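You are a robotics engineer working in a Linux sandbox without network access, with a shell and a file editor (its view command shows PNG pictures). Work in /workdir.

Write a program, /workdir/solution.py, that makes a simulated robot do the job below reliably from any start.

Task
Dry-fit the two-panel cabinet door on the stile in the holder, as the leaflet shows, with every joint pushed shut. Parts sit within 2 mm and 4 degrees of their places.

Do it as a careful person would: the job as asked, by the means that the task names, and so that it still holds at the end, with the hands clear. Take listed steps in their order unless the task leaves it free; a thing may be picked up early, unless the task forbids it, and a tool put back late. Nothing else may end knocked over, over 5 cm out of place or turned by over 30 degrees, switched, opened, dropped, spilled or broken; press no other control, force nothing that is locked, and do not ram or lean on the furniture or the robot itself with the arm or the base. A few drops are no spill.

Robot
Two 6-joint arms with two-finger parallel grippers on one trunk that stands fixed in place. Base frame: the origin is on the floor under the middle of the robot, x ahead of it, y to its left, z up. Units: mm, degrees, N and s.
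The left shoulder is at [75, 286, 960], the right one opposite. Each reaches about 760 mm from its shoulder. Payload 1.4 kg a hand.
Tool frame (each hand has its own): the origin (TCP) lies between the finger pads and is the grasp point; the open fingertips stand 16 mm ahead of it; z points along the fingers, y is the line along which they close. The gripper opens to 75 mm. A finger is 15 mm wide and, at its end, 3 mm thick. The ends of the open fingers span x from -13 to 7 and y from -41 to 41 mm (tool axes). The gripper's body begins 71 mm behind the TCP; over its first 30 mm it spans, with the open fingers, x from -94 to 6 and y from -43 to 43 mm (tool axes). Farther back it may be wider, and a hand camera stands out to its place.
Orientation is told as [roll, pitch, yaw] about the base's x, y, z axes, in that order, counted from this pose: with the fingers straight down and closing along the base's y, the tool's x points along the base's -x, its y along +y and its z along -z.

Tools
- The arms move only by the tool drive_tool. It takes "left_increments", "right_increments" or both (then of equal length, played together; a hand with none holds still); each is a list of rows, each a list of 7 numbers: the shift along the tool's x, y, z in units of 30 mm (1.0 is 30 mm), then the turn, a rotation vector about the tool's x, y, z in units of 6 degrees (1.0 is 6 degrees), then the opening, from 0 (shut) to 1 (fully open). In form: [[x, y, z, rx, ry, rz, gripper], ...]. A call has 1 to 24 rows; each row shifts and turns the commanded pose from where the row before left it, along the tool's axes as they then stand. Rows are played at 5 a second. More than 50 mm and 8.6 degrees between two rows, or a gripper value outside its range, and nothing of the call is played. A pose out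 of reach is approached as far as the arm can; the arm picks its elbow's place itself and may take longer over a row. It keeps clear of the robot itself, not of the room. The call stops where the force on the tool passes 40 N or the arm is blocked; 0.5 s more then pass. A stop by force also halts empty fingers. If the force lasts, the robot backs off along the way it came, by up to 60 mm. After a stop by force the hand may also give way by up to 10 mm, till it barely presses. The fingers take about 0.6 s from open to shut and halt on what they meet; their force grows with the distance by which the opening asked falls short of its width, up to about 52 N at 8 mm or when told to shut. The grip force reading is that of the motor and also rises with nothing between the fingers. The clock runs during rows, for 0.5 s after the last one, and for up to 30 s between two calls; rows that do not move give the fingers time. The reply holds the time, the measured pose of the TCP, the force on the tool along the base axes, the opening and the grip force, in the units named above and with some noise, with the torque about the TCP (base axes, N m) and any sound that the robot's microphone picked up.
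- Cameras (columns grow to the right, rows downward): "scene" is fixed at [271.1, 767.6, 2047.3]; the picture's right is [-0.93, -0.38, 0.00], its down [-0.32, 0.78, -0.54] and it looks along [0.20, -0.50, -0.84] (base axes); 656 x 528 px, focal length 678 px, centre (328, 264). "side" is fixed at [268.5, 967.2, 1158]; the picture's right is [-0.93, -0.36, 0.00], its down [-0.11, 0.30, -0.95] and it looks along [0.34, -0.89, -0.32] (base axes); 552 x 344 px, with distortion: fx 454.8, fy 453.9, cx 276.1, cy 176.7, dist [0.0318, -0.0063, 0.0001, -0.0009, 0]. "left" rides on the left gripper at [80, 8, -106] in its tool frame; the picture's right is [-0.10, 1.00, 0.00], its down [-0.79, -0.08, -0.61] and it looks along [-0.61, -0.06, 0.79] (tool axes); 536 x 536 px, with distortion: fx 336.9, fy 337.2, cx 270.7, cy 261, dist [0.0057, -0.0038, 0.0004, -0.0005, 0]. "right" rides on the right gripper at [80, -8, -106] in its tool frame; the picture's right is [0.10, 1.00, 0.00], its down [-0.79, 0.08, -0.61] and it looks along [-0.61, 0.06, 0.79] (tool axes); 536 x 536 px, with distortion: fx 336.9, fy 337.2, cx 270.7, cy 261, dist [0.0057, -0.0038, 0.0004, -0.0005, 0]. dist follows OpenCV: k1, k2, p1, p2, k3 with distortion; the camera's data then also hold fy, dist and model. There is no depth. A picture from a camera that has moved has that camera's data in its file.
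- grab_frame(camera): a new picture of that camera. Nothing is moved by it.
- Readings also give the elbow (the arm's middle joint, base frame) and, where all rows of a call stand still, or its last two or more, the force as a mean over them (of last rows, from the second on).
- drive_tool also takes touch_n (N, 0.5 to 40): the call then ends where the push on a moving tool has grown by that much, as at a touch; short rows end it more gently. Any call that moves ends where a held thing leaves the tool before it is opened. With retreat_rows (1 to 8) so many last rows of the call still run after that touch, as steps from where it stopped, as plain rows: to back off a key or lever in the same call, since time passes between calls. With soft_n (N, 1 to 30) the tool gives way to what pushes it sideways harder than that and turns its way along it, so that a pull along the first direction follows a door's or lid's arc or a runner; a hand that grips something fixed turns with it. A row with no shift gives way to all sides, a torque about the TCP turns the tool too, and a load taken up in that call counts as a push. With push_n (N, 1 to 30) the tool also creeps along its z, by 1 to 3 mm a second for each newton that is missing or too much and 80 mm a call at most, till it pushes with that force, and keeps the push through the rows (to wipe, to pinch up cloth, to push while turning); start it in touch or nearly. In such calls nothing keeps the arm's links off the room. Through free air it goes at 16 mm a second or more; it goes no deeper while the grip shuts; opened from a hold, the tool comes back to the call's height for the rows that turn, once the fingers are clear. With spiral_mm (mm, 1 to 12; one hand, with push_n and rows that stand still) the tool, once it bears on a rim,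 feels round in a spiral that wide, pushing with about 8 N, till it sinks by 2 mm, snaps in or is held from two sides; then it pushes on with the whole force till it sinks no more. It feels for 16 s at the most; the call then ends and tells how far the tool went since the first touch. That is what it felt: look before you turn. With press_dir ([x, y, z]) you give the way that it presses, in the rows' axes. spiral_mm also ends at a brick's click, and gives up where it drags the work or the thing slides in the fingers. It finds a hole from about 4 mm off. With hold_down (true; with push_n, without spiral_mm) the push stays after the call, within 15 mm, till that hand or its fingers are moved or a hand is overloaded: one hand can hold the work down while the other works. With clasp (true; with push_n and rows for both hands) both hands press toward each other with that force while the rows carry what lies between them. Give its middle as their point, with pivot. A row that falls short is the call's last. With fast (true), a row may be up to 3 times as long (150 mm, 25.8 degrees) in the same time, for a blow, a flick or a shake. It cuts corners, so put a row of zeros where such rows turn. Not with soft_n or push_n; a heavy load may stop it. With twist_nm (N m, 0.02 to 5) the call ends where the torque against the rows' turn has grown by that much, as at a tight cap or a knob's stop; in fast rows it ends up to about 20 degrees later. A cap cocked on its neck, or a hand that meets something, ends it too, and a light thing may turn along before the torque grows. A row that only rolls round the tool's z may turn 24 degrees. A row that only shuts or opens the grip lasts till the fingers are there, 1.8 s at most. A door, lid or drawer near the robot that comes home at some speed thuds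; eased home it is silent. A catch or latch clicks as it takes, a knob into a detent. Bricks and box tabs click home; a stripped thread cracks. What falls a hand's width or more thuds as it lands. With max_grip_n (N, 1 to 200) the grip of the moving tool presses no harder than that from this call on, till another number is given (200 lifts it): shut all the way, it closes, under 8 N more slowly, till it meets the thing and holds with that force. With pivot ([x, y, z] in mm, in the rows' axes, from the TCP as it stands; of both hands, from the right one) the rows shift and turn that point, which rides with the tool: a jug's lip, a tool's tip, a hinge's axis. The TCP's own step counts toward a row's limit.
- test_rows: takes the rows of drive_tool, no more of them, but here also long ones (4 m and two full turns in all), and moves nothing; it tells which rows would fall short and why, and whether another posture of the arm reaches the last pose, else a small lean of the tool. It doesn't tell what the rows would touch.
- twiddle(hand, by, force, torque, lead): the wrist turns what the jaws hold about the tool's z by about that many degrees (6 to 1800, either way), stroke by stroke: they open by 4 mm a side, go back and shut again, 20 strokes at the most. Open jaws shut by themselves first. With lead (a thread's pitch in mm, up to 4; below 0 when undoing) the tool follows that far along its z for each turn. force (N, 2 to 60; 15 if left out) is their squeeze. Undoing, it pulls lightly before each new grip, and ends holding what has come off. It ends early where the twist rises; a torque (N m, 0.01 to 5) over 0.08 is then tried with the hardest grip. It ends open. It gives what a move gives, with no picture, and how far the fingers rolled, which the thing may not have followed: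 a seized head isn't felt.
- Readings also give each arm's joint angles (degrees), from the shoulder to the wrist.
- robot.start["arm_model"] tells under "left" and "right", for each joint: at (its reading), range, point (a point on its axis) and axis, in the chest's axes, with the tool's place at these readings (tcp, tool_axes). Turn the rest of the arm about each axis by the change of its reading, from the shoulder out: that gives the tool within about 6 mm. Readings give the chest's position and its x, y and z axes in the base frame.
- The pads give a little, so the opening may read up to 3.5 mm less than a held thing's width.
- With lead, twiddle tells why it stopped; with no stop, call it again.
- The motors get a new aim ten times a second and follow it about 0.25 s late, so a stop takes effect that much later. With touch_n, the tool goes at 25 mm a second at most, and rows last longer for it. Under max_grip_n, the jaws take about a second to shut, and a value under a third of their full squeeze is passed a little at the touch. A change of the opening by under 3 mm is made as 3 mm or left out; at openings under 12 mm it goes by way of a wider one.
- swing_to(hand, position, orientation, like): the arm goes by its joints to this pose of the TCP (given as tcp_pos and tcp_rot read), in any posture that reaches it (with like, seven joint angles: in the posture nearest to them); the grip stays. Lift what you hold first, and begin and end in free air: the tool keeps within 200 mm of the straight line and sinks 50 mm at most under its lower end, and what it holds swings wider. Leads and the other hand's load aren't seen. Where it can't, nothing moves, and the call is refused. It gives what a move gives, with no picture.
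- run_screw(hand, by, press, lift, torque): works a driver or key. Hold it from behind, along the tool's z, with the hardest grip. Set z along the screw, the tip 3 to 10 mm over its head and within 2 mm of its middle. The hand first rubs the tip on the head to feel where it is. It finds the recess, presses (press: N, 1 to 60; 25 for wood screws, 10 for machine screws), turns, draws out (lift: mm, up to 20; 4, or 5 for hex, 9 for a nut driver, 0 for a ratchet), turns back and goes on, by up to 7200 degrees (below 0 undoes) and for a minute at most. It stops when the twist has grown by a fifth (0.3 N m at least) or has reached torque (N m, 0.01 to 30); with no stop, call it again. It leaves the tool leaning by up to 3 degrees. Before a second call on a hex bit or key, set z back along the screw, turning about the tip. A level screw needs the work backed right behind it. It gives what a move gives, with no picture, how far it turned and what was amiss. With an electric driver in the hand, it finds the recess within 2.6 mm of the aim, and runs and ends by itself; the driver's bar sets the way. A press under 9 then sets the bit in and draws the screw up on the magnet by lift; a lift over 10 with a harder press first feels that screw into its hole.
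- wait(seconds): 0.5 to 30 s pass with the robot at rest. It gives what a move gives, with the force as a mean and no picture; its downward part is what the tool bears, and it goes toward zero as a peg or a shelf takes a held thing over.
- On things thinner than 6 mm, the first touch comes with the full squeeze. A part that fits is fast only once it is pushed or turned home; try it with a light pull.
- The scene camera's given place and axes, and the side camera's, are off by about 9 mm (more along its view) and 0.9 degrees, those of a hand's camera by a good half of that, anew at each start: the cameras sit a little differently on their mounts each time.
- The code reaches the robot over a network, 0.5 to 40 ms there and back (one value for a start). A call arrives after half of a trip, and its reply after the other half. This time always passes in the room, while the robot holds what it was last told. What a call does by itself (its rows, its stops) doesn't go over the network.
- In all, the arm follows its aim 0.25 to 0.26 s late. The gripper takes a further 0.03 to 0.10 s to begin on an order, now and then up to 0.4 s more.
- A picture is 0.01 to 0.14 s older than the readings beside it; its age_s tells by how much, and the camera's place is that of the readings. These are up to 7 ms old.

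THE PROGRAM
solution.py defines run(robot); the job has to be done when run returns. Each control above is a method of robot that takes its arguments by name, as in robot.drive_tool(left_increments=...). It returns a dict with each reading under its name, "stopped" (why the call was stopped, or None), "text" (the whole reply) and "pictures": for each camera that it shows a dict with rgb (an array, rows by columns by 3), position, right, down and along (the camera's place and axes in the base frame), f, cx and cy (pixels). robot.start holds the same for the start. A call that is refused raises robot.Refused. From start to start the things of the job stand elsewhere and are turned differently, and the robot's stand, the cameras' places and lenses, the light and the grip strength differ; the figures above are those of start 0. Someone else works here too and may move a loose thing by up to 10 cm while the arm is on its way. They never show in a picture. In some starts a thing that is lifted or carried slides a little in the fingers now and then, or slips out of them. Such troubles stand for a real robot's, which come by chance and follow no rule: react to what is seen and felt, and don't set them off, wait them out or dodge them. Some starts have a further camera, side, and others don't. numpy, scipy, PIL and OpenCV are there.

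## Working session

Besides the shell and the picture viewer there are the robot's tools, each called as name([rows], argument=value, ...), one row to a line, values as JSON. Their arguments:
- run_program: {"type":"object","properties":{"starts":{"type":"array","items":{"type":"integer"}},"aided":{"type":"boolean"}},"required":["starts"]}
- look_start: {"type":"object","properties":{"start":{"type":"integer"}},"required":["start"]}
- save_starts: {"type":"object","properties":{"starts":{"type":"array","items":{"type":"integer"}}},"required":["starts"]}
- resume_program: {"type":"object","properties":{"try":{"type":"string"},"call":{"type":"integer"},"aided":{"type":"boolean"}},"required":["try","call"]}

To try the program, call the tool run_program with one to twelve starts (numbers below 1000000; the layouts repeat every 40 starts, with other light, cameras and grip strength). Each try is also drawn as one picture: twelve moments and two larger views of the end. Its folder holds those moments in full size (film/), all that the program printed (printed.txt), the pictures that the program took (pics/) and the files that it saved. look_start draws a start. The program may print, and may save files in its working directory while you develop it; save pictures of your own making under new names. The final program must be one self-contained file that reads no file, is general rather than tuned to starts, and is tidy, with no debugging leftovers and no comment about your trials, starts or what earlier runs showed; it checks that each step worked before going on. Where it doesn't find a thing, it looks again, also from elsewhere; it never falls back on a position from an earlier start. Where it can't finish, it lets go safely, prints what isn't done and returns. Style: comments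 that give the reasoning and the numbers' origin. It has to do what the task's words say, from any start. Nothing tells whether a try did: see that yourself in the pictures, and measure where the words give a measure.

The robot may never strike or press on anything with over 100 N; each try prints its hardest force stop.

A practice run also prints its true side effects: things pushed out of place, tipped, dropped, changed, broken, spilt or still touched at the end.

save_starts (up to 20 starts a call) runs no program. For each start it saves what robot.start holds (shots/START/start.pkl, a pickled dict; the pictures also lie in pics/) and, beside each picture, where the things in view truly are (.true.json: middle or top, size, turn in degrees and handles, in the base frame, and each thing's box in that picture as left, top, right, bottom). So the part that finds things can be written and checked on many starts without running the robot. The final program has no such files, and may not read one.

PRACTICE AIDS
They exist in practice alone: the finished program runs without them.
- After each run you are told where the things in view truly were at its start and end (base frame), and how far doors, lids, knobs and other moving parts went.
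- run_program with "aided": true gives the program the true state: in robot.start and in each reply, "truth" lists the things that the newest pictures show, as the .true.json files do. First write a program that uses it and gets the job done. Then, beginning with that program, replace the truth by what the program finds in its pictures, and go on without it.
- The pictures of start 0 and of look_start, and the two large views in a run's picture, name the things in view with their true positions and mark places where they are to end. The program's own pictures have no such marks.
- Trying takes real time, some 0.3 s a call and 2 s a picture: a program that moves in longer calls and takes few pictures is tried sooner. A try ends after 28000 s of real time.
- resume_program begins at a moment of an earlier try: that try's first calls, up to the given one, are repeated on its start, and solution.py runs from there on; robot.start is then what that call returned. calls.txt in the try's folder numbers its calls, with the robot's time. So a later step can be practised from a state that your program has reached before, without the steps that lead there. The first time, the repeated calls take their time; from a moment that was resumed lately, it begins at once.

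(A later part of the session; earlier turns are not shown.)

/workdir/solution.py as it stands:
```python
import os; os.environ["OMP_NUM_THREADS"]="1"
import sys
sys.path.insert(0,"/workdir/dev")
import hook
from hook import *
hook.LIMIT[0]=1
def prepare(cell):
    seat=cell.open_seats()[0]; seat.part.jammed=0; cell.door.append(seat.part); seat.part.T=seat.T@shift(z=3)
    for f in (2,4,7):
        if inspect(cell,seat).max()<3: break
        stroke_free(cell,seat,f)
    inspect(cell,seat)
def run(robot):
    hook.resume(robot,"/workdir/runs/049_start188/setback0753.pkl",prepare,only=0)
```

```bash
cd /workdir; cat src/h_plan.py; cat src/f_parts.py
```

```text
# ---------------------------------------------------------------------------
# Planning: which hand grips a part how, and whether it has to change hands on its way
# ---------------------------------------------------------------------------

HANDOVER = 1.0                          # costs are counted in hand-overs


def cramp(gap, leeway, fine=False):
    """What it costs to work close to things, or close to the arm's limits."""
    return np.where((gap > 0.5) & (leeway > 1), 0.7 * np.clip(1 - gap / 8, 0, 1)
                    + (1.8 if fine else 0.6) * np.clip(1 - leeway / 35, 0, 1) ** 2, np.inf)


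def strain(arm, poses, opening, things):
    """What it costs the arm to take up each of a few poses in turn, for a stack of such choices."""
    q, leeway = arm.solve(poses)
    leeway, gap = leeway.min(0), np.zeros(leeway.shape[1:])
    gap[leeway > 1] = body_gap(arm.balls(q[:, leeway > 1], opening), ARM_RADII, things).min(0)
    return cramp(gap, leeway)


class Approach:
    """How a hand comes to a part, with the jaws `spare` mm wider than that.

    Where it does not reach otherwise it leans toward the robot, or is turned about the vertical
    by a `slant`; the part is then brought into line by being gripped and lifted.
    """

    def __init__(self, lean=0, slant=0, spare=20):
        self.lean, self.slant, self.spare = lean, slant, spare
        self.cost = (lean / 25) ** 2 + abs(slant) / 8 + (slant / 20) ** 2 + max(20 - spare, 0) / 10

    def opening(self, width):
        return np.minimum(width + self.spare, OPEN)

    def pose(self, arm, place, grasp):
        """Where the jaws shut on a part at a place; a tip that would dig into the bench is raised."""
        T = place @ grasp.T
        across = unit(T[..., :3, 1] * (1, 1, 0))
        outward = np.sign((across * (T[..., :3, 3] - (60, 300 * arm.side, 0))).sum(-1, keepdims=True))
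        T = tipped(tipped(T, np.cross(across * outward, Z), self.lean), Z, self.slant)
        lowest = tip_height(T) - np.abs(T[..., 2, 1]) * (self.opening(grasp.width) / 2 + 3.2)
        return shift(z=np.maximum(TABLE + 1.5 - lowest, 0) * bool(self.lean)) @ T


def tip_height(T):
    """Of the lower corner of a fingertip, midway between the jaws."""
    return apply(T, np.array([(-6, 0, 16), (5, 0, 16)]))[..., 2].min(-1)


IN_LINE = [Approach()]
LEANING = [Approach(lean, 0, 20 + lean / 2) for lean in (10, 20, 30, 40, 47)]
SKEWED = [Approach(lean, slant, spare + abs(slant) / 2) for lean, spare in ((7, 10), (13, 11), (13, 16), (30, 35))
          for slant in (0, -8, 8, -16, 16, -25, 25)]


def pick_options(cell, arm, part, lift=None, grasps=None):
    """The cost of each grasp for taking the part from where it rests, and the approach it needs."""
    grasps, top = grasps or part.kind.grasps, apply(part.T, part.shape.vertices)[:, 2].max()
    best, approaches = np.full(len(grasps.T), np.inf), np.full(len(grasps.T), None)
    others = LEANING if part.jammed or part in cell.door else (LEANING + SKEWED) * (part.kind is STILE_KIND)
    lift = lift or max(part.kind.lift, part.jammed)
    binding = bool(part.jammed) * np.abs(apply(grasps.T, PINCH)[:, 0]) / 40     # if drawn out by a corner
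    for approach in IN_LINE + others:
        if approach.cost > best.min() + 2:
            continue
        T = approach.pose(arm, part.T, grasps)
        q, leeway = arm.solve(np.array([T, T @ shift(z=-grasps.approach / 2),
                                        T @ shift(z=-grasps.approach), shift(z=lift) @ T]))
        leeway, cost = leeway.min(0), grasps.cost + approach.cost + binding
        overlap = top - tip_height(T) - np.abs(T[:, 2, 1]) * grasps.width / 2       # of the upper pad
        i = np.flatnonzero((leeway > 1) & (cost < best) & (overlap > 4))
        balls = arm.balls(q[:3, i], approach.opening(grasps.width[i]))
        cost = cost[i] + cramp(body_gap(balls, ARM_RADII, cell.obstacles()).min(0), leeway[i])
        approaches[i[cost < best[i]]] = approach
        best[i] = np.minimum(best[i], cost)
    return best, approaches


def pick_cost(cell, part):
    return min(pick_options(cell, arm, part)[0].min() for arm in cell.arms)


class Fitting:
    """One way to put a part into its seat: turned by a flip, and leaning to the robot or from it."""

    def __init__(self, seat, flip, lean, hold):
        self.seat, self.flip, self.lean, self.hold = seat, flip, abs(lean), hold
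        self.toward = X if lean < 0 else -X     # where it leans
        self.tilt = max(self.lean, seat.wedge)  # as it arrives

    def tool(self, grasp, height, tilt, beyond=0.0):
        """The tool's pose with the part above its seat, tilted about its foot.

        The foot is the edge that is then lowest; it is `beyond` mm off its side of the seat.
        """
        seat, half = self.seat, self.seat.kind.shape.half
        # Deep in its seat, the part takes the rails along.
        T = seat.upright if seat.rails and height < seat.entry - 8 else seat.T
        axis, up = T[:3, 0] * np.sign(T[1, 0]) * self.toward[0], upward(T)[:3, 2]
        away = np.cross(up, axis)
        T = pose(EYE, up * height + away * beyond) @ T
        return tipped(T @ self.flip @ grasp, axis, tilt, T[:3, 3] - up * half[2] - away * half[1])


def seat_options(cell, arm, part, seat, grasps):
    """The cost of each grasp for fitting the part, and the way that it would be fitted."""
    best, ways = np.full(len(grasps.T), np.inf), np.full(len(grasps.T), None)
    things = cell.obstacles(part)
    # Let go with a finger under its middle, a stile on its tenons tips, and one end jumps off.
    seesaw = (len(seat.joints) > 1) * (grasps.width > 30) * ramp(np.abs(apply(grasps.T, PINCH)[:, 0]), 58, 40)
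    for (lean, hold, extra), flip in itertools.product(seat.ways, part.kind.flips):
        way = Fitting(seat, flip, lean, hold)
        cost = grasps.cost + extra + seesaw
        i = np.flatnonzero(cost < best)
        G = grasps.T[i]
        last = way.tool(G, hold, way.lean)
        back = grasps.back[i] * (part.shape is not PANEL)       # a panel drops out of the way
        q, leeway = arm.solve(np.array([last, last @ shift(z=-back), way.tool(G, seat.entry - 2, way.lean),
                                        way.tool(G, seat.entry + 10, way.tilt)]))
        leeway = leeway.min(0) - 3
        i, q, leeway = i[leeway > 1], q[:, leeway > 1], leeway[leeway > 1]
        gap = body_gap(arm.balls(q, grasps.width[i] + 6), ARM_RADII, things).min(0)
        cost = cost[i] + cramp(gap, leeway, True) + bool(seat.joints) * arm.give(q[0]) / 25
        ways[i[cost < best[i]]] = way
        best[i] = np.minimum(best[i], cost)
    return best, ways


class Meetings:
    """Random poses of a part in the air over the bench, where both hands may reach it."""

    def __init__(self, cell, part):
        self.cell, self.part, count = cell, part, 700
        x = max(cell.holder.T[0, 3] - 150, 390)
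        self.T = pose(Rotation.random(count, random_state=cell.rng).as_matrix(),
                      cell.rng.uniform((x - 30, -70, 860), (x + 40, 70, 1080), (count, 3)))

    def reached(self, arm, grasps):
        return arm.solve(self.T @ grasps.T[:, None])[1] > 20

    def costs(self, giver, given, taken):
        """For every pair of a grasp of the giver and one of the other hand."""
        chances = self.reached(giver, given) @ self.reached(giver.other, taken).T.astype(float)
        cost = np.full(chances.shape, np.inf)
        holding = hand_centres(given.T, given.width + 6)
        taking = hand_centres(taken.T, taken.width + 14)
        for i, row in enumerate(chances):
            j = np.flatnonzero(row > 1)
            gap = ball_gap(holding[i], HAND_BALLS[:, 3], taking[j], HAND_BALLS[:, 3])
            cost[i, j] = np.where(gap > 4, HANDOVER + 1 / row[j] + np.clip(1 - gap / 16, 0, 1),
                                  np.inf)
        return cost

    def best(self, giver, given, taken):
        """The part's pose at which one pair of grasps has the most room, or None."""
        taker, kind, things = giver.other, self.part.kind, self.cell.obstacles(self.part)
        (a, a_leeway), (b, b_leeway) = (
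            arm.solve(self.T @ G.T @ shift(z=np.linspace(0, -G.approach, 3))[:, None])
            for arm, G in ((giver, given), (taker, taken)))
        leeway = np.minimum(a_leeway, b_leeway).min(0)
        i = np.flatnonzero(leeway > 8)
        a, b = giver.balls(a[:, i], given.width + 8), taker.balls(b[:, i], taken.width + 14)
        part, arms = apply(self.T[i], kind.balls), slice(len(HAND_BALLS), None)
        room = np.minimum.reduce([
            body_gap(a, ARM_RADII, things).min(0), body_gap(b, ARM_RADII, things).min(0),
            body_gap(part, kind.radii, things),
            *(ball_gap(p[0][:, arms], ARM_RADII[arms], q[0], ARM_RADII) for p, q in ((a, b), (b, a))),
            *(ball_gap(p[0][:, arms], ARM_RADII[arms], part, kind.radii) for p in (a, b))])
        hands = np.minimum(ball_gap(a[0], ARM_RADII, b, ARM_RADII),
                           ball_gap(a, ARM_RADII, b[0], ARM_RADII)).min(0)
        cost = self.T[i, 2, 3] / 200 - np.minimum(room, 45) / 30 - np.minimum(leeway[i], 50) / 50
        cost[(room < 18) | (hands < 2)] = np.inf
        return self.T[i[cost.argmin()]] if np.isfinite(cost).any() else None


def cheapest(cost, count):
    index = np.argsort(cost)[:count]
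    return index[np.isfinite(cost[index])]


class Plan:
    """The cheapest chain of grasps from where a part is into its seat; only its start is kept.

    `arm` has the part by `grasp`, or takes it so after an `approach`. It then fits it in the `way`
    given, or else passes it on at the pose `meeting` to the other hand's grasp `taken`.
    """

    def __init__(self, cell, part, seat):
        self.part, grasps, self.cost = part, part.kind.grasps[:], np.inf
        # What has failed is not just repeated: each setback makes the choice more random.
        grasps.cost = grasps.cost + cell.rng.uniform(0, 0.2 * min(cell.setbacks, 6), len(grasps.cost))
        self.way = self.meeting = None
        ends = {arm: seat_options(cell, arm, part, seat, grasps) for arm in cell.arms}
        holder = cell.hand_with(part)
        if holder:
            held = Grasps(holder.grasp[None], np.array([holder.width]),
                          np.array([0.5 * max(holder.failures - 1, 0)]), part.kind.way_out(holder.grasp[None]))
            starts = {holder: (held, np.zeros(1), [None])}
        else:
            starts = {arm: (grasps, *pick_options(cell, arm, part)) for arm in cell.arms}
        for arm, (first, cost, approaches) in starts.items():
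            end, ways = seat_options(cell, arm, part, seat, first) if holder else ends[arm]
            i = np.argmin(cost + end)
            if cost[i] + end[i] < self.cost:
                self.cost, self.way = cost[i] + end[i], ways[i]
                self.arm, self.grasp, self.approach = arm, first[i], approaches[i]
        meetings = Meetings(cell, part)
        for twice, (arm, (first, cost, approaches)) in itertools.product((0, 1), starts.items()):
            end = ends[arm if twice else arm.other][0]
            if cost.min() + end.min() + (1 + twice) * HANDOVER >= self.cost:
                continue
            i, k = cheapest(cost, 12 if twice else 36), cheapest(end, 16 if twice else 48)
            if twice:
                j = np.arange(len(grasps.T))
                back = meetings.costs(arm, grasps[k], grasps).T + end[k]
            else:
                j, back = k, end[k, None]
            there = cost[i, None] + meetings.costs(arm, first[i], grasps[j]) + grasps.cost[j]
            for _ in range(25):
                total = there + back.min(1)
                a, b = np.unravel_index(total.argmin(), total.shape)
                c = back[b].argmin()
                if total[a, b] >= self.cost:
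                    break
                if twice and meetings.best(arm.other, grasps[j[b]], grasps[k[c]]) is None:
                    back[b, c] = np.inf
                elif (meeting := meetings.best(arm, first[i[a]], grasps[j[b]])) is None:
                    there[a, b] = np.inf
                else:
                    self.cost, self.way, self.meeting = total[a, b], None, meeting
                    self.arm, self.grasp, self.approach = arm, first[i[a]], approaches[i[a]]
                    self.taken = grasps[j[b]]


# ---------------------------------------------------------------------------
# The parts: how they can be gripped, and where they go
# ---------------------------------------------------------------------------

HALF_TURNS = [pose(R) for R in (EYE, rz(180), rx(180), ry(180))]
TWIST = HALF_TURNS[3]                   # takes the groove of a stile or end rail to its other side


def grips(closing, points, approaches, beyond, cost=0.0):
    """Tool poses that close along a part's axis, with the tips `beyond` mm past a point."""
    return [(pose(np.column_stack([np.cross(y, z), y, z]), p + (beyond - 16) * z), closing, cost)
            for p in np.array(points, float) for z in approaches
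            for y in (EYE[closing], -EYE[closing])]


def fan(middle, axis, angles):
    return turn(axis, np.array(angles)) @ middle


class Kind:
    """`flips` leave the part the same; the grasps are given once and repeated for every flip."""

    def __init__(self, shape, weight, flips, grasps, lift=32):
        self.shape, self.weight, self.flips = shape, weight, np.array(flips)
        self.lift, self.lopsided = lift, len(flips) < 4
        radius = shape.half[1]
        x, z = grid(*[np.linspace(radius - h, h - radius, int(np.ceil(h / 9)) + 1)
                      for h in shape.half[::2]])
        self.balls, self.radii = np.column_stack([x, 0 * x, z]), np.full(len(x), radius)
        rows = {tuple((flip @ T).round(1).ravel() + 0.0): (flip @ T, 2 * shape.half[axis], cost)
                for flip in HALF_TURNS for T, axis, cost in grasps}
        T, width, cost = map(np.array, zip(*rows.values()))
        palm = hand_centres(T, width)[:, ~FINGER_BALLS]
        free = box_gaps(palm, HAND_BALLS[~FINGER_BALLS, 3], np.eye(4), shape.half).min(1) > 5
        self.grasps = Grasps(T[free], width[free], cost[free], self.way_out(T[free]))

    def way_out(self, grasps):
        """How far a hand has to draw back from a grasp till even shut fingers are 12 mm clear."""
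        steps = np.arange(24, 130, 6)
        fingers = hand_centres(grasps[..., None, :, :] @ shift(z=-steps), 0)[..., FINGER_BALLS, :]
        gaps = box_gaps(fingers, HAND_BALLS[FINGER_BALLS, 3], np.eye(4), self.shape.half).min(-1)
        return steps[(gaps > 12).argmax(-1)]

    def flip_between(self, a, b, within):
        """The flip that turns pose a into pose b, to within so many degrees, or None."""
        return next((flip for flip in self.flips if norm(log6(inv(a @ flip) @ b)[3:]) < within), None)


class Grasps:
    def __init__(self, T, width, cost, back):
        self.T, self.width, self.cost, self.back = T, width, cost, back
        self.approach = np.maximum(back, 42)    # from this far back the part is looked at

    def __getitem__(self, index):
        return Grasps(self.T[index], self.width[index], self.cost[index], self.back[index])


def rail_grasps():
    """Across the width the fingers cross the grooves; along them they could slip in."""
    return (grips(0, [(0, 0, z) for z in (0, 22, 44)], fan(Y, 0, range(-60, 61, 15)), 5)
            + grips(1, [(0, 0, z) for z in (0, 25, 50)], fan(-Z, 1, range(0, 151, 30)), 3, 0.1))


def stile_grasps(*places):
    angles = range(-60, 61, 15)
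    return [grasp for x in places for grasp in grips(1, [(x, 0, 8)], fan(-Z, 1, angles), 2, x / 150)
            + (grips(2, [(x, 0, 0)], fan(Y, 2, angles), 5, x / 150) if x else [])]


# Weights are those of pine, beech and plywood of these sizes.
TENON_KIND = Kind(TENON, 0.04, HALF_TURNS,
                  grips(0, [(0, 0, 10.5)], fan(-Z, 0, (0, 20, 35, 45, 52, 60, 70, 80, 90)), 6.5)
                  + grips(0, [(0, 0, 10.5)], fan(-Z, 0, (60, 75, 90, 105, 120)), 1.0, 1.0)
                  + grips(1, [(0, 0, 10.5)], fan(-Z, 1, (0, 25, 50, 75)), 4.5, 0.2))
NARROW_KIND = Kind(NARROW_RAIL, 0.5, HALF_TURNS[::2], rail_grasps())
WIDE_KIND = Kind(WIDE_RAIL, 0.6, HALF_TURNS, rail_grasps())
STILE_KIND = Kind(STILE, 1.5, HALF_TURNS[:2], stile_grasps(0, 32, 60), 45)
PANEL_KIND = Kind(PANEL, 0.6, HALF_TURNS,
                  grips(1, [(x, 0, 60) for x in (0, 24, 48)], fan(-Z, 1, range(-60, 61, 20)), 3)
                  + grips(1, [(x, 0, z) for x in (48.5, 25) for z in (0, 30, 58)],
                          fan(-X, 1, (-60, -40, -20, -8, 0, 8, 20, 40, 60)), 3), 40)


class Part(Body):
    shape = property(lambda self: self.kind.shape)      # a closer look may change a rail's kind

    def __init__(self, name, kind, T=np.eye(4), carrier=None):
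        self.name, self.kind, self.T, self.carrier, self.examined = name, kind, T, carrier, False
        self.home = carrier and (carrier, inv(carrier.T) @ T)       # its place in its tray


def kit():
    """All that is to be found on the bench, in groups that move as one."""
    def tray(name, shape, part, kind, places):
        body = Body(name, shape, shift(z=TABLE + shape.half[2]))
        return [body] + [Part(part, kind, shift(x, y, TABLE + z), body) for x, y, z in places]

    return [[Body("leaflet", LEAFLET, shift(z=TABLE))],
            tray("stand", STAND, "panel", PANEL_KIND, [(0, -28, 78), (0, 28, 78)]),
            tray("block", BLOCK, "tenon", TENON_KIND, zip(*grid((-32.5, 32.5), (-50, 0, 50), [25]))),
            *([Part(name, kind)] for name, kind in [("stile", STILE_KIND), ("rail", NARROW_KIND)] * 2
              + [("rail", WIDE_KIND)])]


def upward(T):
    """The pose, turned over about its x axis if need be so that its z axis points up."""
    return T if T[2, 2] > 0 else T @ HALF_TURNS[2]


class Seat:
    """A part's place on its base. It goes in straight down, and meets its mates `entry` mm above.

    Each of its `ways` is an angle by which the part may lean toward the robot (where the arm
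    does not reach otherwise), a height at which the hand lets go, and the cost of that. `joints`
    are the places along it where it is a push fit, and `pushes` the forces that the grip passes
    on. A part for a long, blunt slot comes in tilted by `wedge` degrees, one edge first. The seat
    sways with its `rails`, which can lean by 7 degrees and swivel by 4 on their tenons.
    """

    def __init__(self, name, kind, base, offset, entry, ways, joints=(), pushes=(), wedge=0,
                 rails=()):
        self.name, self.kind, self.base, self.offset = name, kind, base, offset
        self.entry, self.ways, self.joints = entry, ways, joints
        self.pushes, self.wedge, self.rails = pushes, wedge, rails
        self.part = None

    @property
    def upright(self):
        return (self.base.part if isinstance(self.base, Seat) else self.base).T @ self.offset

    @property
    def T(self):
        if not self.rails:
            return self.upright
        ideal, actual, weights = [], [], np.tile((5, 5, 1), len(self.rails))
        for rail in self.rails:
            groove = 19 * np.sign((inv(rail.offset) @ self.offset)[0, 3]) * (self.kind is PANEL_KIND)
            points = np.array([(-6, 0, 65), (6, 0, 65), (0, 0, -65)]) + groove * X
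            ideal += [*apply(rail.upright, points)]
            actual += [*apply(rail.part.T, points) - rail.gaps(rail.part.T) * Z]
        a, b = (np.average(points, 0, weights) for points in (ideal, actual))
        R = Rotation.align_vectors(actual - b, ideal - a, weights)[0].as_matrix()
        return pose(R, b - R @ a) @ self.upright

    def flip(self, part):
        """How a part that is at least started into this seat is turned in it, or else None."""
        misses, play = self.misses(part.T), (9 if self.wedge else 4, 4)
        # Of several joints, one may still be perched on its tenon.
        height = min(misses[:, 2].max(), misses[:, 2].mean() + 3 if len(self.joints) > 1 else np.inf)
        if part.kind is self.kind and not part.jammed and (np.abs(misses[:, :2]) < play).all() and (
                -4 < height < self.entry - 1):
            return self.kind.flip_between(self.T, part.T, 12)

    def snap(self, T):
        """The pose nearest to T that the seat allows: only height and a little tilt are free."""
        place, half = self.T, self.kind.shape.half
        if self.gaps(T).max() < 0.5:
            return place
        # The play is about half a millimetre at the mouth; a long part tilts by its joints' gaps.
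        off = log6(inv(place) @ T)
        loose = 0.6 / max(self.entry - abs(off[2]), 8) / DEG
        tilt = np.clip(off[3:5], -loose, loose)
        tilt[1] = off[4] if half[0] > 50 else tilt[1]
        foot = Z * (8 - half[2]) * np.sign(place[2, 2])
        return place @ shift(z=off[2]) @ about(foot, rx(tilt[0]) @ ry(tilt[1]))

    def gaps(self, T):
        """How far each joint stands open; of a loose fit, how far each end stands proud."""
        ends = self.kind.shape.half[0] * np.array([-1, 1])
        return np.interp(self.joints or ends, ends, self.misses(T)[:, 2])

    def misses(self, T):
        """How far each end of the lower edge of a part at T is off: along, across and up."""
        half = self.kind.shape.half
        off = inv(upward(self.T)) @ T
        ends = np.array([(s * half[0], 0, -half[2]) for s in (-1, 1)])
        return apply(off, ends * np.sign(np.diag(off)[:3])) - ends


def seats(holder):
    """The leaflet's six steps. A tenon goes in by half its length; the grooves are 8.6 mm deep."""
    def tenons(name, z, rails):
        return [Seat(f"{name} {place} tenon", TENON_KIND, stile, shift(x, 0, z), 19.5,
                     [(0, 0, 0), (0, 6, 0.8)], [0], (14, 22), rails=rails[i:i + 1])
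                for i, (place, x) in enumerate(places)]

    places = list(zip(("left", "middle", "right"), MORTISES))
    # The slot's 0.8 mm of play take a stile that leans by less than 16 degrees; else it topples.
    stile = Seat("lower stile", STILE_KIND, holder, np.eye(4), 30, pushes=(4, 4, 5), wedge=8,
                 ways=[(0, 0, 0)] + [(sign * lean, hold, 0.3 + (lean / 10) ** 2) for sign in (1, -1)
                                     for lean, hold in ((4, 21), (8, 23), (11, 24))])
    rails = [Seat(f"{place} rail", NARROW_KIND if x else WIDE_KIND, stile,
                  pose(rz(180 * (x > 0)), (x, 0, 87.5)), 19.5, [(0, 0, 0)], [0], (16, 26, 34))
             for place, x in places]
    # Once in its grooves a panel slides on by its own weight. A leaning one would bind in them, so
    # where the arm reaches no other way, it is only set into their mouth and stood up from there.
    ways = ([(0, hold, hold / 150) for hold in (20, 50, 80, 100)]
            + [(lean, 133, 1 + lean / 100 + (lean / 16) ** 3) for lean in (0, 3, 6, 10, 14, 18, 23, 28)])
    panels = [Seat(f"{place} panel", PANEL_KIND, stile, shift(x, 0, 86), 138.6, ways, rails=rails[i:i + 2])
              for i, (place, x) in enumerate(zip(("left", "right"), BAYS))]
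    # The panel farther to the side goes first, as the hand's camera then hangs into the other bay.
    panels.sort(key=lambda seat: -abs(apply(holder.T, seat.offset[:3, 3])[1]))
    top = Seat("upper stile", STILE_KIND, stile, pose(rx(180), (0, 0, 175)), 19.5,
               [(0, 0, 0), (0, 9, 0.2), (0, 14, 0.5), (0, 17, 0.9)], MORTISES, (16,), rails=rails)
    return [stile, *tenons("lower", 22.5, []), *rails, *panels, *tenons("upper", 152.5, rails), top]
```

```bash
cd /workdir; cat dev/stub.py; cat dev/hook.py; cat dev/build.py; cat rs trc
```

```text
import os; os.environ['OMP_NUM_THREADS']='1'
import sys; sys.path.insert(0,'/workdir/dev')
import hook
hook.LIMIT[0]=9
def run(robot): hook.go(robot)
"""development logging: overlays of every look, trace of every call"""
from sim import *
import core
LOG=open('trace.txt','w'); N=[0,0]
def say(*a): print(f'[{N[1]}]',*a,file=LOG,flush=True)
core.say=say
_look=Cell.look
def look(self,arms,freedoms=(),reach=12,views=None,least=SOFT,widths=(1,)):
    t=time.time(); before={b:b.T for b in self.bodies}
    fit=_look(self,arms,freedoms,reach,views,least,widths); N[0]+=1; freedoms=fit.freedoms[:len(freedoms)]
    ims=[]; at=0
    for v in fit.views:
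        im=cv2.resize(v.rgb[:,:,::-1],None,fx=3,fy=3,interpolation=cv2.INTER_CUBIC); c=[]
        for e in fit.edges:
            if e.view is not v: continue
            for u,m,w in zip(e.uv,fit.matched[at:],e.weight): cv2.circle(im,(int((u[0]+.5)*3),int((u[1]+.5)*3)),1,(0,255,0) if m>.45*w else (0,0,255),-1)
            at+=len(e.uv)
            if freedoms and e.body is freedoms[0].members[0] and len(e.uv): c=e.uv
        ims.append(cv2.resize(im,None,fx=1/3,fy=1/3,interpolation=cv2.INTER_AREA))
        x,y=np.clip((np.mean(c,0) if len(c) else v.centre)*3-268,0,np.array(im.shape[1::-1])-536).astype(int); ims.append(im[y:y+536,x:x+536])
    mosaic(ims,2,f'L{N[0]:03d}.jpg')
    say(f'look L{N[0]:03d}',[a.name for a in arms],fit.found,'sup %.2f/%d'%fit.support(),*['| %s %.2f/%d'%(f.members[0].name,*fit.support(f.members))+' '+str(f.spread@f.x) for f in freedoms],'cam %.1f/%.1f'%tuple(np.max([norm((f.spread@f.x).reshape(2,3)) for f in fit.freedoms[len(freedoms):]],0)),'%.1fs'%(time.time()-t))
    return fit
Cell.look=look
class Spy:
    def __init__(s,robot): s.r=robot; s.start=robot.start; s.Refused=robot.Refused; s.truth=None; s.last={}; s.seen={}
    def __getattr__(s,n):
        def f(**k):
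            r=getattr(s.r,n)(**k); N[1]+=1
            if n=='grab_frame' and k['camera'] in ('scene','side'):
                if k['camera'] not in s.last: pickle.dump(r['pictures'][k['camera']],open(k['camera']+'.pkl','wb'))
                s.last.update(r['pictures'])
            if r.get('truth'):
                s.truth=r['truth']
                for t in s.truth:
                    if t['name'] in ('tenon block','panel stand'):
                        p=np.r_[t['centre'],t['yaw']]; o=s.seen.setdefault(t['name'],p)
                        if norm(p-o)>2.5: say('MOVED',t['name'],p-o); s.seen[t['name']]=p
            extra=[l for l in r['text'].split('\n') if l and not l.startswith(('clock','left_','right_','chest','left joints','right joints','stops so far'))] if n!='grab_frame' else ''
            if extra: say(n,extra)
            return r
        return f
def true(cell,name):
    return [(t['centre'],t['yaw'],t['tilt']) for t in cell.robot.truth or [] if name in t['name']]
def show(views,bodies,scene):
    N[0]+=1; mosaic([draw(v,bodies,scene,2,col=(0,0,255)) for v in views],1,f'L{N[0]:03d}.jpg'); say(f'show L{N[0]:03d}')
core.show=show
_survey=core.survey
def survey(cell):
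    try: _survey(cell)
    finally:
        if cell.robot.last.get('scene') and cell.scene is not None:
            v=View(cell.robot.last['scene']); v.T=cell.scene; show([v],cell.bodies,cell.bodies)
core.survey=survey
_drive=core.drive_home
def drive_home(cell,seat):
    r=_drive(cell,seat)
    say('true',r,[t for t in true(cell,seat.part.name) if norm(np.array(t[0])-seat.T[:3,3])<45])
    return r
core.drive_home=drive_home
_complete=core.complete
def complete(cell,seat):
    dump(cell,f'state{N[1]:04d}.pkl'); _complete(cell,seat)
core.complete=complete
_regain=core.regain
def regain(cell):
    dump(cell,f'setback{N[1]:04d}.pkl'); _regain(cell)
core.regain=regain
core.true=true
def resume(robot,path,prepare=None,only=99):
    import traceback
    robot=Spy(robot); cell=undump(path,robot)
    for a in cell.arms: a.read(robot.start); a.anchor()
    try:
        todo=cell.open_seats()[:only]
        if prepare: prepare(cell)
        for seat in todo: persist(cell,functools.partial(complete,cell,seat))
        if only==99: persist(cell,functools.partial(finish,cell))
    except Exception: say(traceback.format_exc()[-1500:]); print('EXC')
    print('calls',N[1])
def go(robot):
    import traceback
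    core.print=lambda *a: (say('PRINT',*a), print(*a) if 'setback' not in a[0] else 0)
    t=time.time()
    try: core.run(Spy(robot))
    except Exception: say(traceback.format_exc()[-1500:]); print('EXC')
    print('calls',N[1],'%.0fs'%(time.time()-t))
LAG=open('lag.txt','w')
def log_lag(arm,q,travel): print(arm.name,N[1],'miss',np.round(q-arm.q,2).tolist(),'lag',np.round(arm.aim-arm.q,2).tolist(),'mm %.1f'%norm((arm.tool(q)-arm.tool())[:3,3]),file=LAG,flush=True)
core.log_lag=log_lag
def log_lag(arm,q,travel,kind='move'):
    load=arm.lead(q, Z * arm.held.kind.weight, inv(arm.grasp)[:3, 3]) if arm.held else np.zeros(6)
    print(json.dumps([arm.name,N[1],kind]+[np.round(v,3).tolist() for v in (q,travel,arm.aim,arm.q,load)]),file=LAG,flush=True)
core.log_lag=log_lag
def stand_test(robot):
    import traceback, types
    robot=Spy(robot); cell=Cell(robot)
    core.print=lambda *a: say('PRINT',*a)
    def one():
        for count in range(4):
            if not (cell.left.held or cell.right.held):
                survey(cell)
                part=min([b for b in cell.bodies if b.shape is PANEL and b.carrier],key=lambda p:min(pick_cost(cell,p),9)+p.T[0,3]/200)
                say('pick cost',pick_cost(cell,part),true(cell,'stand'))
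                if pick_cost(cell,part)>.3+.2*count:
                    dump(cell,f'state{N[1]:04d}.pkl'); bring_round(cell,part.carrier); continue
                o=min([(*pick_options(cell,a,part),a) for a in cell.arms],key=lambda o:o[0].min()); i=o[0].argmin()
                take(cell,types.SimpleNamespace(arm=o[2],grasp=part.kind.grasps[i],approach=IN_LINE[0]),part)
            return put_down(cell,cell.left if cell.left.held else cell.right)
    try:
        for arm in cell.arms: arm.anchor()
        persist(cell,functools.partial(find_holder,cell),3); cell.missing+=kit()
        for k in range(2): say('===== panel',k); persist(cell,one,3)
        say('===== back'); dump(cell,f'state{N[1]:04d}.pkl'); persist(cell,functools.partial(put_back,cell),3)
        say('end',true(cell,'stand'))
    except Exception: say(traceback.format_exc()[-1500:]); print('EXC')
    print('calls',N[1])
class Enough(Exception): pass
LIMIT=[99,0]
def regain(cell):
    dump(cell,f'setback{N[1]:04d}.pkl'); LIMIT[1]+=1
    if LIMIT[1]>=LIMIT[0]: raise Enough()
    _regain(cell)
core.regain=regain
def first(robot,n=1):
    import traceback
    core.print=lambda *a: say('PRINT',*a)
    robot=Spy(robot); cell=Cell(robot)
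    try:
        for arm in cell.arms: arm.anchor()
        persist(cell,functools.partial(take_stock,cell),4)
        for seat in cell.seats[:n]: persist(cell,functools.partial(complete,cell,seat))
    except Exception: say(traceback.format_exc()[-1500:]); print('EXC')
    print('calls',N[1])
"""src/*.py -> one file without the development statements"""
import ast,glob,sys,re
src=open('/workdir/src/0_header.txt').read()+''.join(open(f).read() for f in sorted(glob.glob('/workdir/src/[a-z]_*.py')))
DEV={'say','show','log_lag'}
def isdev(n):
    if isinstance(n,ast.Expr) and isinstance(n.value,ast.Call) and getattr(n.value.func,'id','') in DEV: return True
    return isinstance(n,ast.If) and not n.orelse and all(isdev(b) for b in n.body)
lines=src.split('\n'); drop=set()
for n in ast.walk(ast.parse(src)):
    if isinstance(n,ast.stmt) and isdev(n): drop|=set(range(n.lineno-1,n.end_lineno))
drop|={i for i,l in enumerate(lines) if l.rstrip().endswith('# dev')}
out='\n'.join(l for i,l in enumerate(lines) if i not in drop).replace('except NoWay as e:','except NoWay:')
tree=ast.parse(out)
# names that are used but never defined, and defined but never used
import builtins
used={n.id for n in ast.walk(tree) if isinstance(n,ast.Name) and isinstance(n.ctx,ast.Load)}|{n.attr for n in ast.walk(tree) if isinstance(n,ast.Attribute) and isinstance(n.ctx,ast.Load)}
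names={n.id for n in ast.walk(tree) if isinstance(n,ast.Name) and isinstance(n.ctx,ast.Load)}
defined={n.id for n in ast.walk(tree) if isinstance(n,ast.Name) and not isinstance(n.ctx,ast.Load)}|{n.name for n in ast.walk(tree) if isinstance(n,(ast.FunctionDef,ast.ClassDef))}|{n.arg for n in ast.walk(tree) if isinstance(n,ast.arg)}|{(a.asname or a.name).split('.')[0] for n in ast.walk(tree) if isinstance(n,(ast.Import,ast.ImportFrom)) for a in n.names}|{n.name for n in ast.walk(tree) if isinstance(n,ast.ExceptHandler)}
print('undefined',names-defined-set(dir(builtins))); print('unused',defined-used-{'run','_',None,'__init__','__getitem__'})
for f in ast.walk(tree):
    if isinstance(f,ast.FunctionDef):
        st={n.id for n in ast.walk(f) if isinstance(n,ast.Name) and not isinstance(n.ctx,ast.Load)}|{a.arg for a in f.args.args}; ld={n.id for n in ast.walk(f) if isinstance(n,ast.Name) and isinstance(n.ctx,ast.Load)}
        if st-ld-{'_','self'}: print('  unused in',f.name,st-ld-{'_','self'})
long=[i+1 for i,l in enumerate(out.split('\n')) if len(l)>105]; print(len(out.split('\n')),'lines; long:',len(long))
open(sys.argv[1] if len(sys.argv)>1 else '/workdir/solution.py','w').write(out)
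#!/bin/bash
# rs RUN STATEFILE ONLY [SETBACKS] : a stub that resumes
printf 'import os; os.environ["OMP_NUM_THREADS"]="1"\nimport sys\nsys.path.insert(0,"/workdir/dev")\nimport hook\nhook.LIMIT[0]=%s\ndef run(robot): hook.resume(robot,"/workdir/runs/%s/%s.pkl",only=%s)\n' ${4:-2} $1 $2 ${3:-99} > /workdir/solution.py
#!/bin/bash
# tr [start] : newest trace
d=$(ls -d /workdir/runs/*start$1 | tail -1); cat $d/trace.txt | sed 's/  */ /g; s/\[ /[/g; s/ \]/]/g' | cut -c1-${W:-240}
```

```bash
cd /workdir; ./trc 225 | grep -v "still\|] groove\|] above\|] find\|] show\|] examine\|]  *ev " | tail -90
```

```text
[179] rake -0.0 left 0 [697. 190.6 750.2 83.9 -39.6 -39.2] [621.4 338. 761.1 -128.3 108.4 -14.3] [([419.0, 37.0, 750.0], -89.0, 90), ([704.0, 198.0, 750.0], -50.0, 90)]
[184] look L074 ['left'] True sup 0.97/70 | stile 0.97/70 [-0.6 1. 0.1 0.1 0.1 0.2] cam 0.9/0.0 0.8s
[187] look L075 ['left'] True sup 0.99/69 | stile 0.99/69 [-0.1 -0.2 0. 0. 0. -0.] cam 0.3/0.0 0.8s
[188] hooked [-0.6 -0.7 -0.1] [-4.1 -0.3 1.5] [([419.0, 37.0, 750.0], -89.0, 90), ([704.0, 198.0, 750.0], -50.0, 90)]
[189] raked [13.6 15.7 10.5] [8.8 2.9 0.2]
[196] look L076 ['left'] True sup 0.84/194 cam 0.4/0.2 0.0s
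[199] look L078 ['left'] True sup 0.85/206 cam 0.5/0.1 0.0s
[204] look L080 ['right'] True sup 0.90/229 cam 1.2/0.2 0.0s
[209] look L082 ['left'] True sup 0.78/205 cam 0.5/0.1 0.1s
[209] plan 4.7 left [-65.5 9.5 0. -29.6 110.4 -110.4] {'lean': 10, 'slant': 0, 'spare': 25.0, 'cost': 0.16000000000000003} None
[212] look L085 ['left'] True sup 0.89/277 | stile 1.00/112 [-0.9 0.1 0.4 0.1 0.2 -0.1] cam 0.6/0.2 0.9s
[215] look L086 ['left'] True sup 0.90/223 | stile 1.00/111 [-0. 0.1 0.2 0. 0. -0.1] cam 1.2/0.2 0.7s
[217] clamped 44.6 [-4.5 0. -6.7 -0. -0.6 0.]
[219] look L087 ['left'] True sup 0.90/189 | stile 0.97/94 [-1. -0. -1.9 0.4 0.6 0.3] cam 0.8/0.2 0.9s
[219] lifted True [712.3 214.2 789.9] [0.9 -0.5 -0.] [-0.5 -0.8 -0.2] [([722.0, 220.0, 788.0], -30.0, 84)]
[219] plan 2.7 left [-64.9 15.3 0. -31. 110.1 -109.5] None None
[225] look L088 ['right'] True sup 0.89/315 | stile 0.83/113 [3.4 0.5 -0.2 -3.5 0.1 -0.8] cam 1.0/0.2 0.9s
[228] look L089 ['right'] True sup 0.86/299 | stile 0.82/111 [0.3 -0.2 -0.1 -0.2 -0.1 0.] cam 0.8/0.4 0.9s
[233] look L090 ['right'] True sup 0.87/227 | stile 0.86/82 [-0.1 0.1 -0.3 0. -0. 0.1] cam 0.4/0.1 0.9s
[233] plan 0.9 right [28.9 -9.6 -0.1 15.8 119.1 119.2] None (np.float64(-4.0), 21)
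[238] look L091 ['left', 'right'] True sup 0.71/656 | stile 0.63/434 [0.4 0.1 -0.1 0.1 -0.1 0.] cam 1.9/0.5 2.5s
[238] line 7 [7.5 2.5 7.2 9.2 2.5 6.6]
[243] look L092 ['left', 'right'] True sup 0.66/733 | stile 0.51/419 [0.2 0.2 0.2 -0.1 0.1 0.1] cam 0.4/0.1 2.1s
[243] line 4 [0.2 0.4 2.2 0.3 0.4 2.9]
[244] wedge [2. 8. 6.5] [-0.1 -6.6 30.2 -0.1 -6.6 29.7] [-1.5 -0.8 0.3] 44.6
[245] wedge [3 8 0] [4.4 2.6 25.9 4.4 0.8 28.7] [-2.3 0. 0.1] 44.6
[246] wedge [4. 4. 0.] [2.3 0.3 23.4 2.3 -0.6 25.8] [0. -1.1 0.2] 44.6
[247] wedge [9 4 0] [1.8 0.8 22.2 1.8 -0.6 21.8] [-5.4 -3.3 1.6] 44.6
[249] look L093 ['left', 'right'] True sup 0.67/720 | stile 0.54/375 [-0.4 0.2 0.1 -0. 0.3 0.1] cam 0.3/0.1 2.2s
[249] entered [2.1 -0.3 22.4 2.1 -0.2 22.1] [-5.4 -3.3 1.6] []
[259] look L094 ['left', 'right'] True sup 0.82/412 cam 0.5/0.1 0.1s
[259] followed [-8.5 20.9 77. 76.8 -12.8] [1. -0.2 0.3 0.7 -0.1 15.9]
[261] look L095 ['left', 'right'] False sup 0.71/810 | stile 0.61/401 [0. 0. 0. 0. 0. 0.] cam 0.0/0.0 2.4s
[264] look L096 ['left', 'right'] False sup 0.68/774 | stile 0.57/446 [0. 0. 0. 0. 0. 0.] cam 0.0/0.0 2.2s
[267] look L097 ['left', 'right'] True sup 0.76/1199 | stile 0.67/588 [0.3 0.1 -0.1 0.6 -0.1 -0.] cam 0.6/0.2 2.5s
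[267] seated lower stile [0.8 0.3 -0.1 0.5 0. 16.2] [] []
[273] look L098 ['left', 'right'] True sup 0.71/649 | stile 0.69/452 [0.2 -0.4 0.1 0. 0.1 -0.] cam 1.0/0.1 2.0s
[277] look L099 ['left', 'right'] True sup 0.71/674 | stile 0.68/445 [0.1 -0.3 0.2 -0. -0. -0.] cam 0.5/0.1 2.0s
[283] look L100 ['left', 'right'] True sup 0.61/765 | stile 0.55/548 [0. -0.1 0.2 -0. 2.5 -0.] cam 0.6/0.0 2.2s
[283] press left 0 3 give 6.5 pitch 36 sunk 8.0 [0. 0. 0. 0. -0. 0.] [3.1 11.3 2.5] []
[286] look L101 ['left', 'right'] False sup 0.62/797 | stile 0.56/566 [0. 0. 0. 0. 0. 0.] cam 0.0/0.0 2.2s
[289] look L102 ['left', 'right'] True sup 0.77/668 | stile 0.71/318 [0.1 -0. 1.1 -17.8 -0. -0.] cam 1.0/0.1 2.2s
[289] seated lower stile [0.1 -3.1 1.4 0.1 -3.1 1.7] [] []
[292] look L103 ['left', 'right'] True sup 0.83/894 | stile 0.77/323 [0.9 -3.4 -1.4 -20.5 0. 0.] cam 1.0/0.2 2.3s
[292] seated lower stile [1. -9.9 2.9 1. -9.9 3.] [] []
[292] PRINT setback: the lower stile has not gone into its seat
[292] SETBACK the lower stile has not gone into its seat
[298] ===== lower stile
[299] plan 7.1 left [-7. 0. 20.1 173.9 -0. 46.6] {'lean': 47, 'slant': 0, 'spare': 43.5, 'cost': 3.5343999999999998} (np.float64(8.0), 23)
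[303] look L105 ['left'] True sup 0.56/287 | stile 0.47/212 [9.9 1.9 -2.7 0.1 -1.1 0.1] cam 1.4/0.2 1.1s
[306] look L106 ['left'] True sup 0.60/269 | stile 0.46/186 [-1.3 0. 2.1 -0.1 1.1 -0.1] cam 1.6/0.2 1.0s
[312] clamped 20.3 [-4.8 0. 10.1 0. -0.3 -0.]
[312] PRINT setback: the left arm does not reach
[312] SETBACK the left arm does not reach
[319] ===== lower stile
[324] check grip [81.9 -72.2 -33.7 78.8 -104.6 -31.3 -5.7 -55.8 -21. 82.9 -85.8 -27.9 65.2 -92.2 -29.6 -56. 61.8 -63.4 -45.6 -77.9 52.6 -48.9 -27.2] [-1.6 -0.2 -10.8 0.9 -0.4 -0.9]
[324] look L107 ['left', 'right'] True sup 0.73/684 | stile 0.66/291 [-3.9 -0.2 -1.7 -0.9 -0.2 1.] cam 2.4/0.3 0.1s
[324] plan 1.7 left [-8.6 -0.2 18. -173.5 -1.8 -45.6] None (np.float64(8.0), 23)
[325] NOWAY the left arm finds no clear way
[328] drive_tool ['stopped in row 7 (left hand): the force on the tool passed its limit at 40 N (the readings are from after the stop); the commanded pose is now the measured one']
[328] PRINT setback: the left arm was stopped: stopped in row 7 (left hand): the force on the tool passed its limit at 40 N (the readings are from after the stop); the commanded pose is now the measured one
[328] SETBACK the left arm was stopped: stopped in row 7 (left hand): the force on the tool passed its limit at 40 N (the readings are from after the stop); the commanded pose is now the measured one
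[328] np.clip(goal, LOW, HIGH)), 24 if arm.held else 32, free=True)
 ~~~~~~~~~~~^^^^^^^^^^^^^^^^^^^^^^^^^^^^^^^^^^^^^^^^^^^^^^^^^^^^^^^^^^^^^^^^^^^^^^^^^^^^^^
 File "/workdir/dev/all.py", line 921, in through
 self.glide([self.aim_for(q, travel) + self.lead(q, force, point)
 ~~~~~~~~~~^^^^^^^^^^^^^^^^^^^^^^^^^^^^^^^^^^^^^^^^^^^^^^^^^^^^^^
 for q, travel in zip(path, travels)], speed)
 ^^^^^^^^^^^^^^^^^^^^^^^^^^^^^^^^^^^^^^^^^^^^
 File "/workdir/dev/all.py", line 878, in glide
 self.play(np.vstack([rows] + [rows[-1]] * rest))
 ~~~~~~~~~^^^^^^^^^^^^^^^^^^^^^^^^^^^^^^^^^^^^^^^
 File "/workdir/dev/all.py", line 844, in play
 raise Setback(f"the {self.name} arm was stopped: {reply['stopped']}")
core.Setback: the left arm was stopped: stopped in row 7 (left hand): the force on the tool passed its limit at 40 N (the readings are from after the stop); the commanded pose is now the measured one

During handling of the above exception, another exception occurred:

Traceback (most recent call last):
 File "/workdir/dev/hook.py", line 132, in first
 for seat in cell.seats[:n]: persist(cell,functools.partial(complete,cell,seat))
 ~~~~~~~^^^^^^^^^^^^^^^^^^^^^^^^^^^^^^^^^^^^^^^^^^^^
 File "/workdir/dev/all.py", line 3252, in persist
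 regain(cell)
 ~~~~~~^^^^^^
 File "/workdir/dev/hook.py", line 122, in regain
 if LIMIT[1]>=LIMIT[0]: raise Enough()
 ^^^^^^^^^^^^^^
hook.Enough
```

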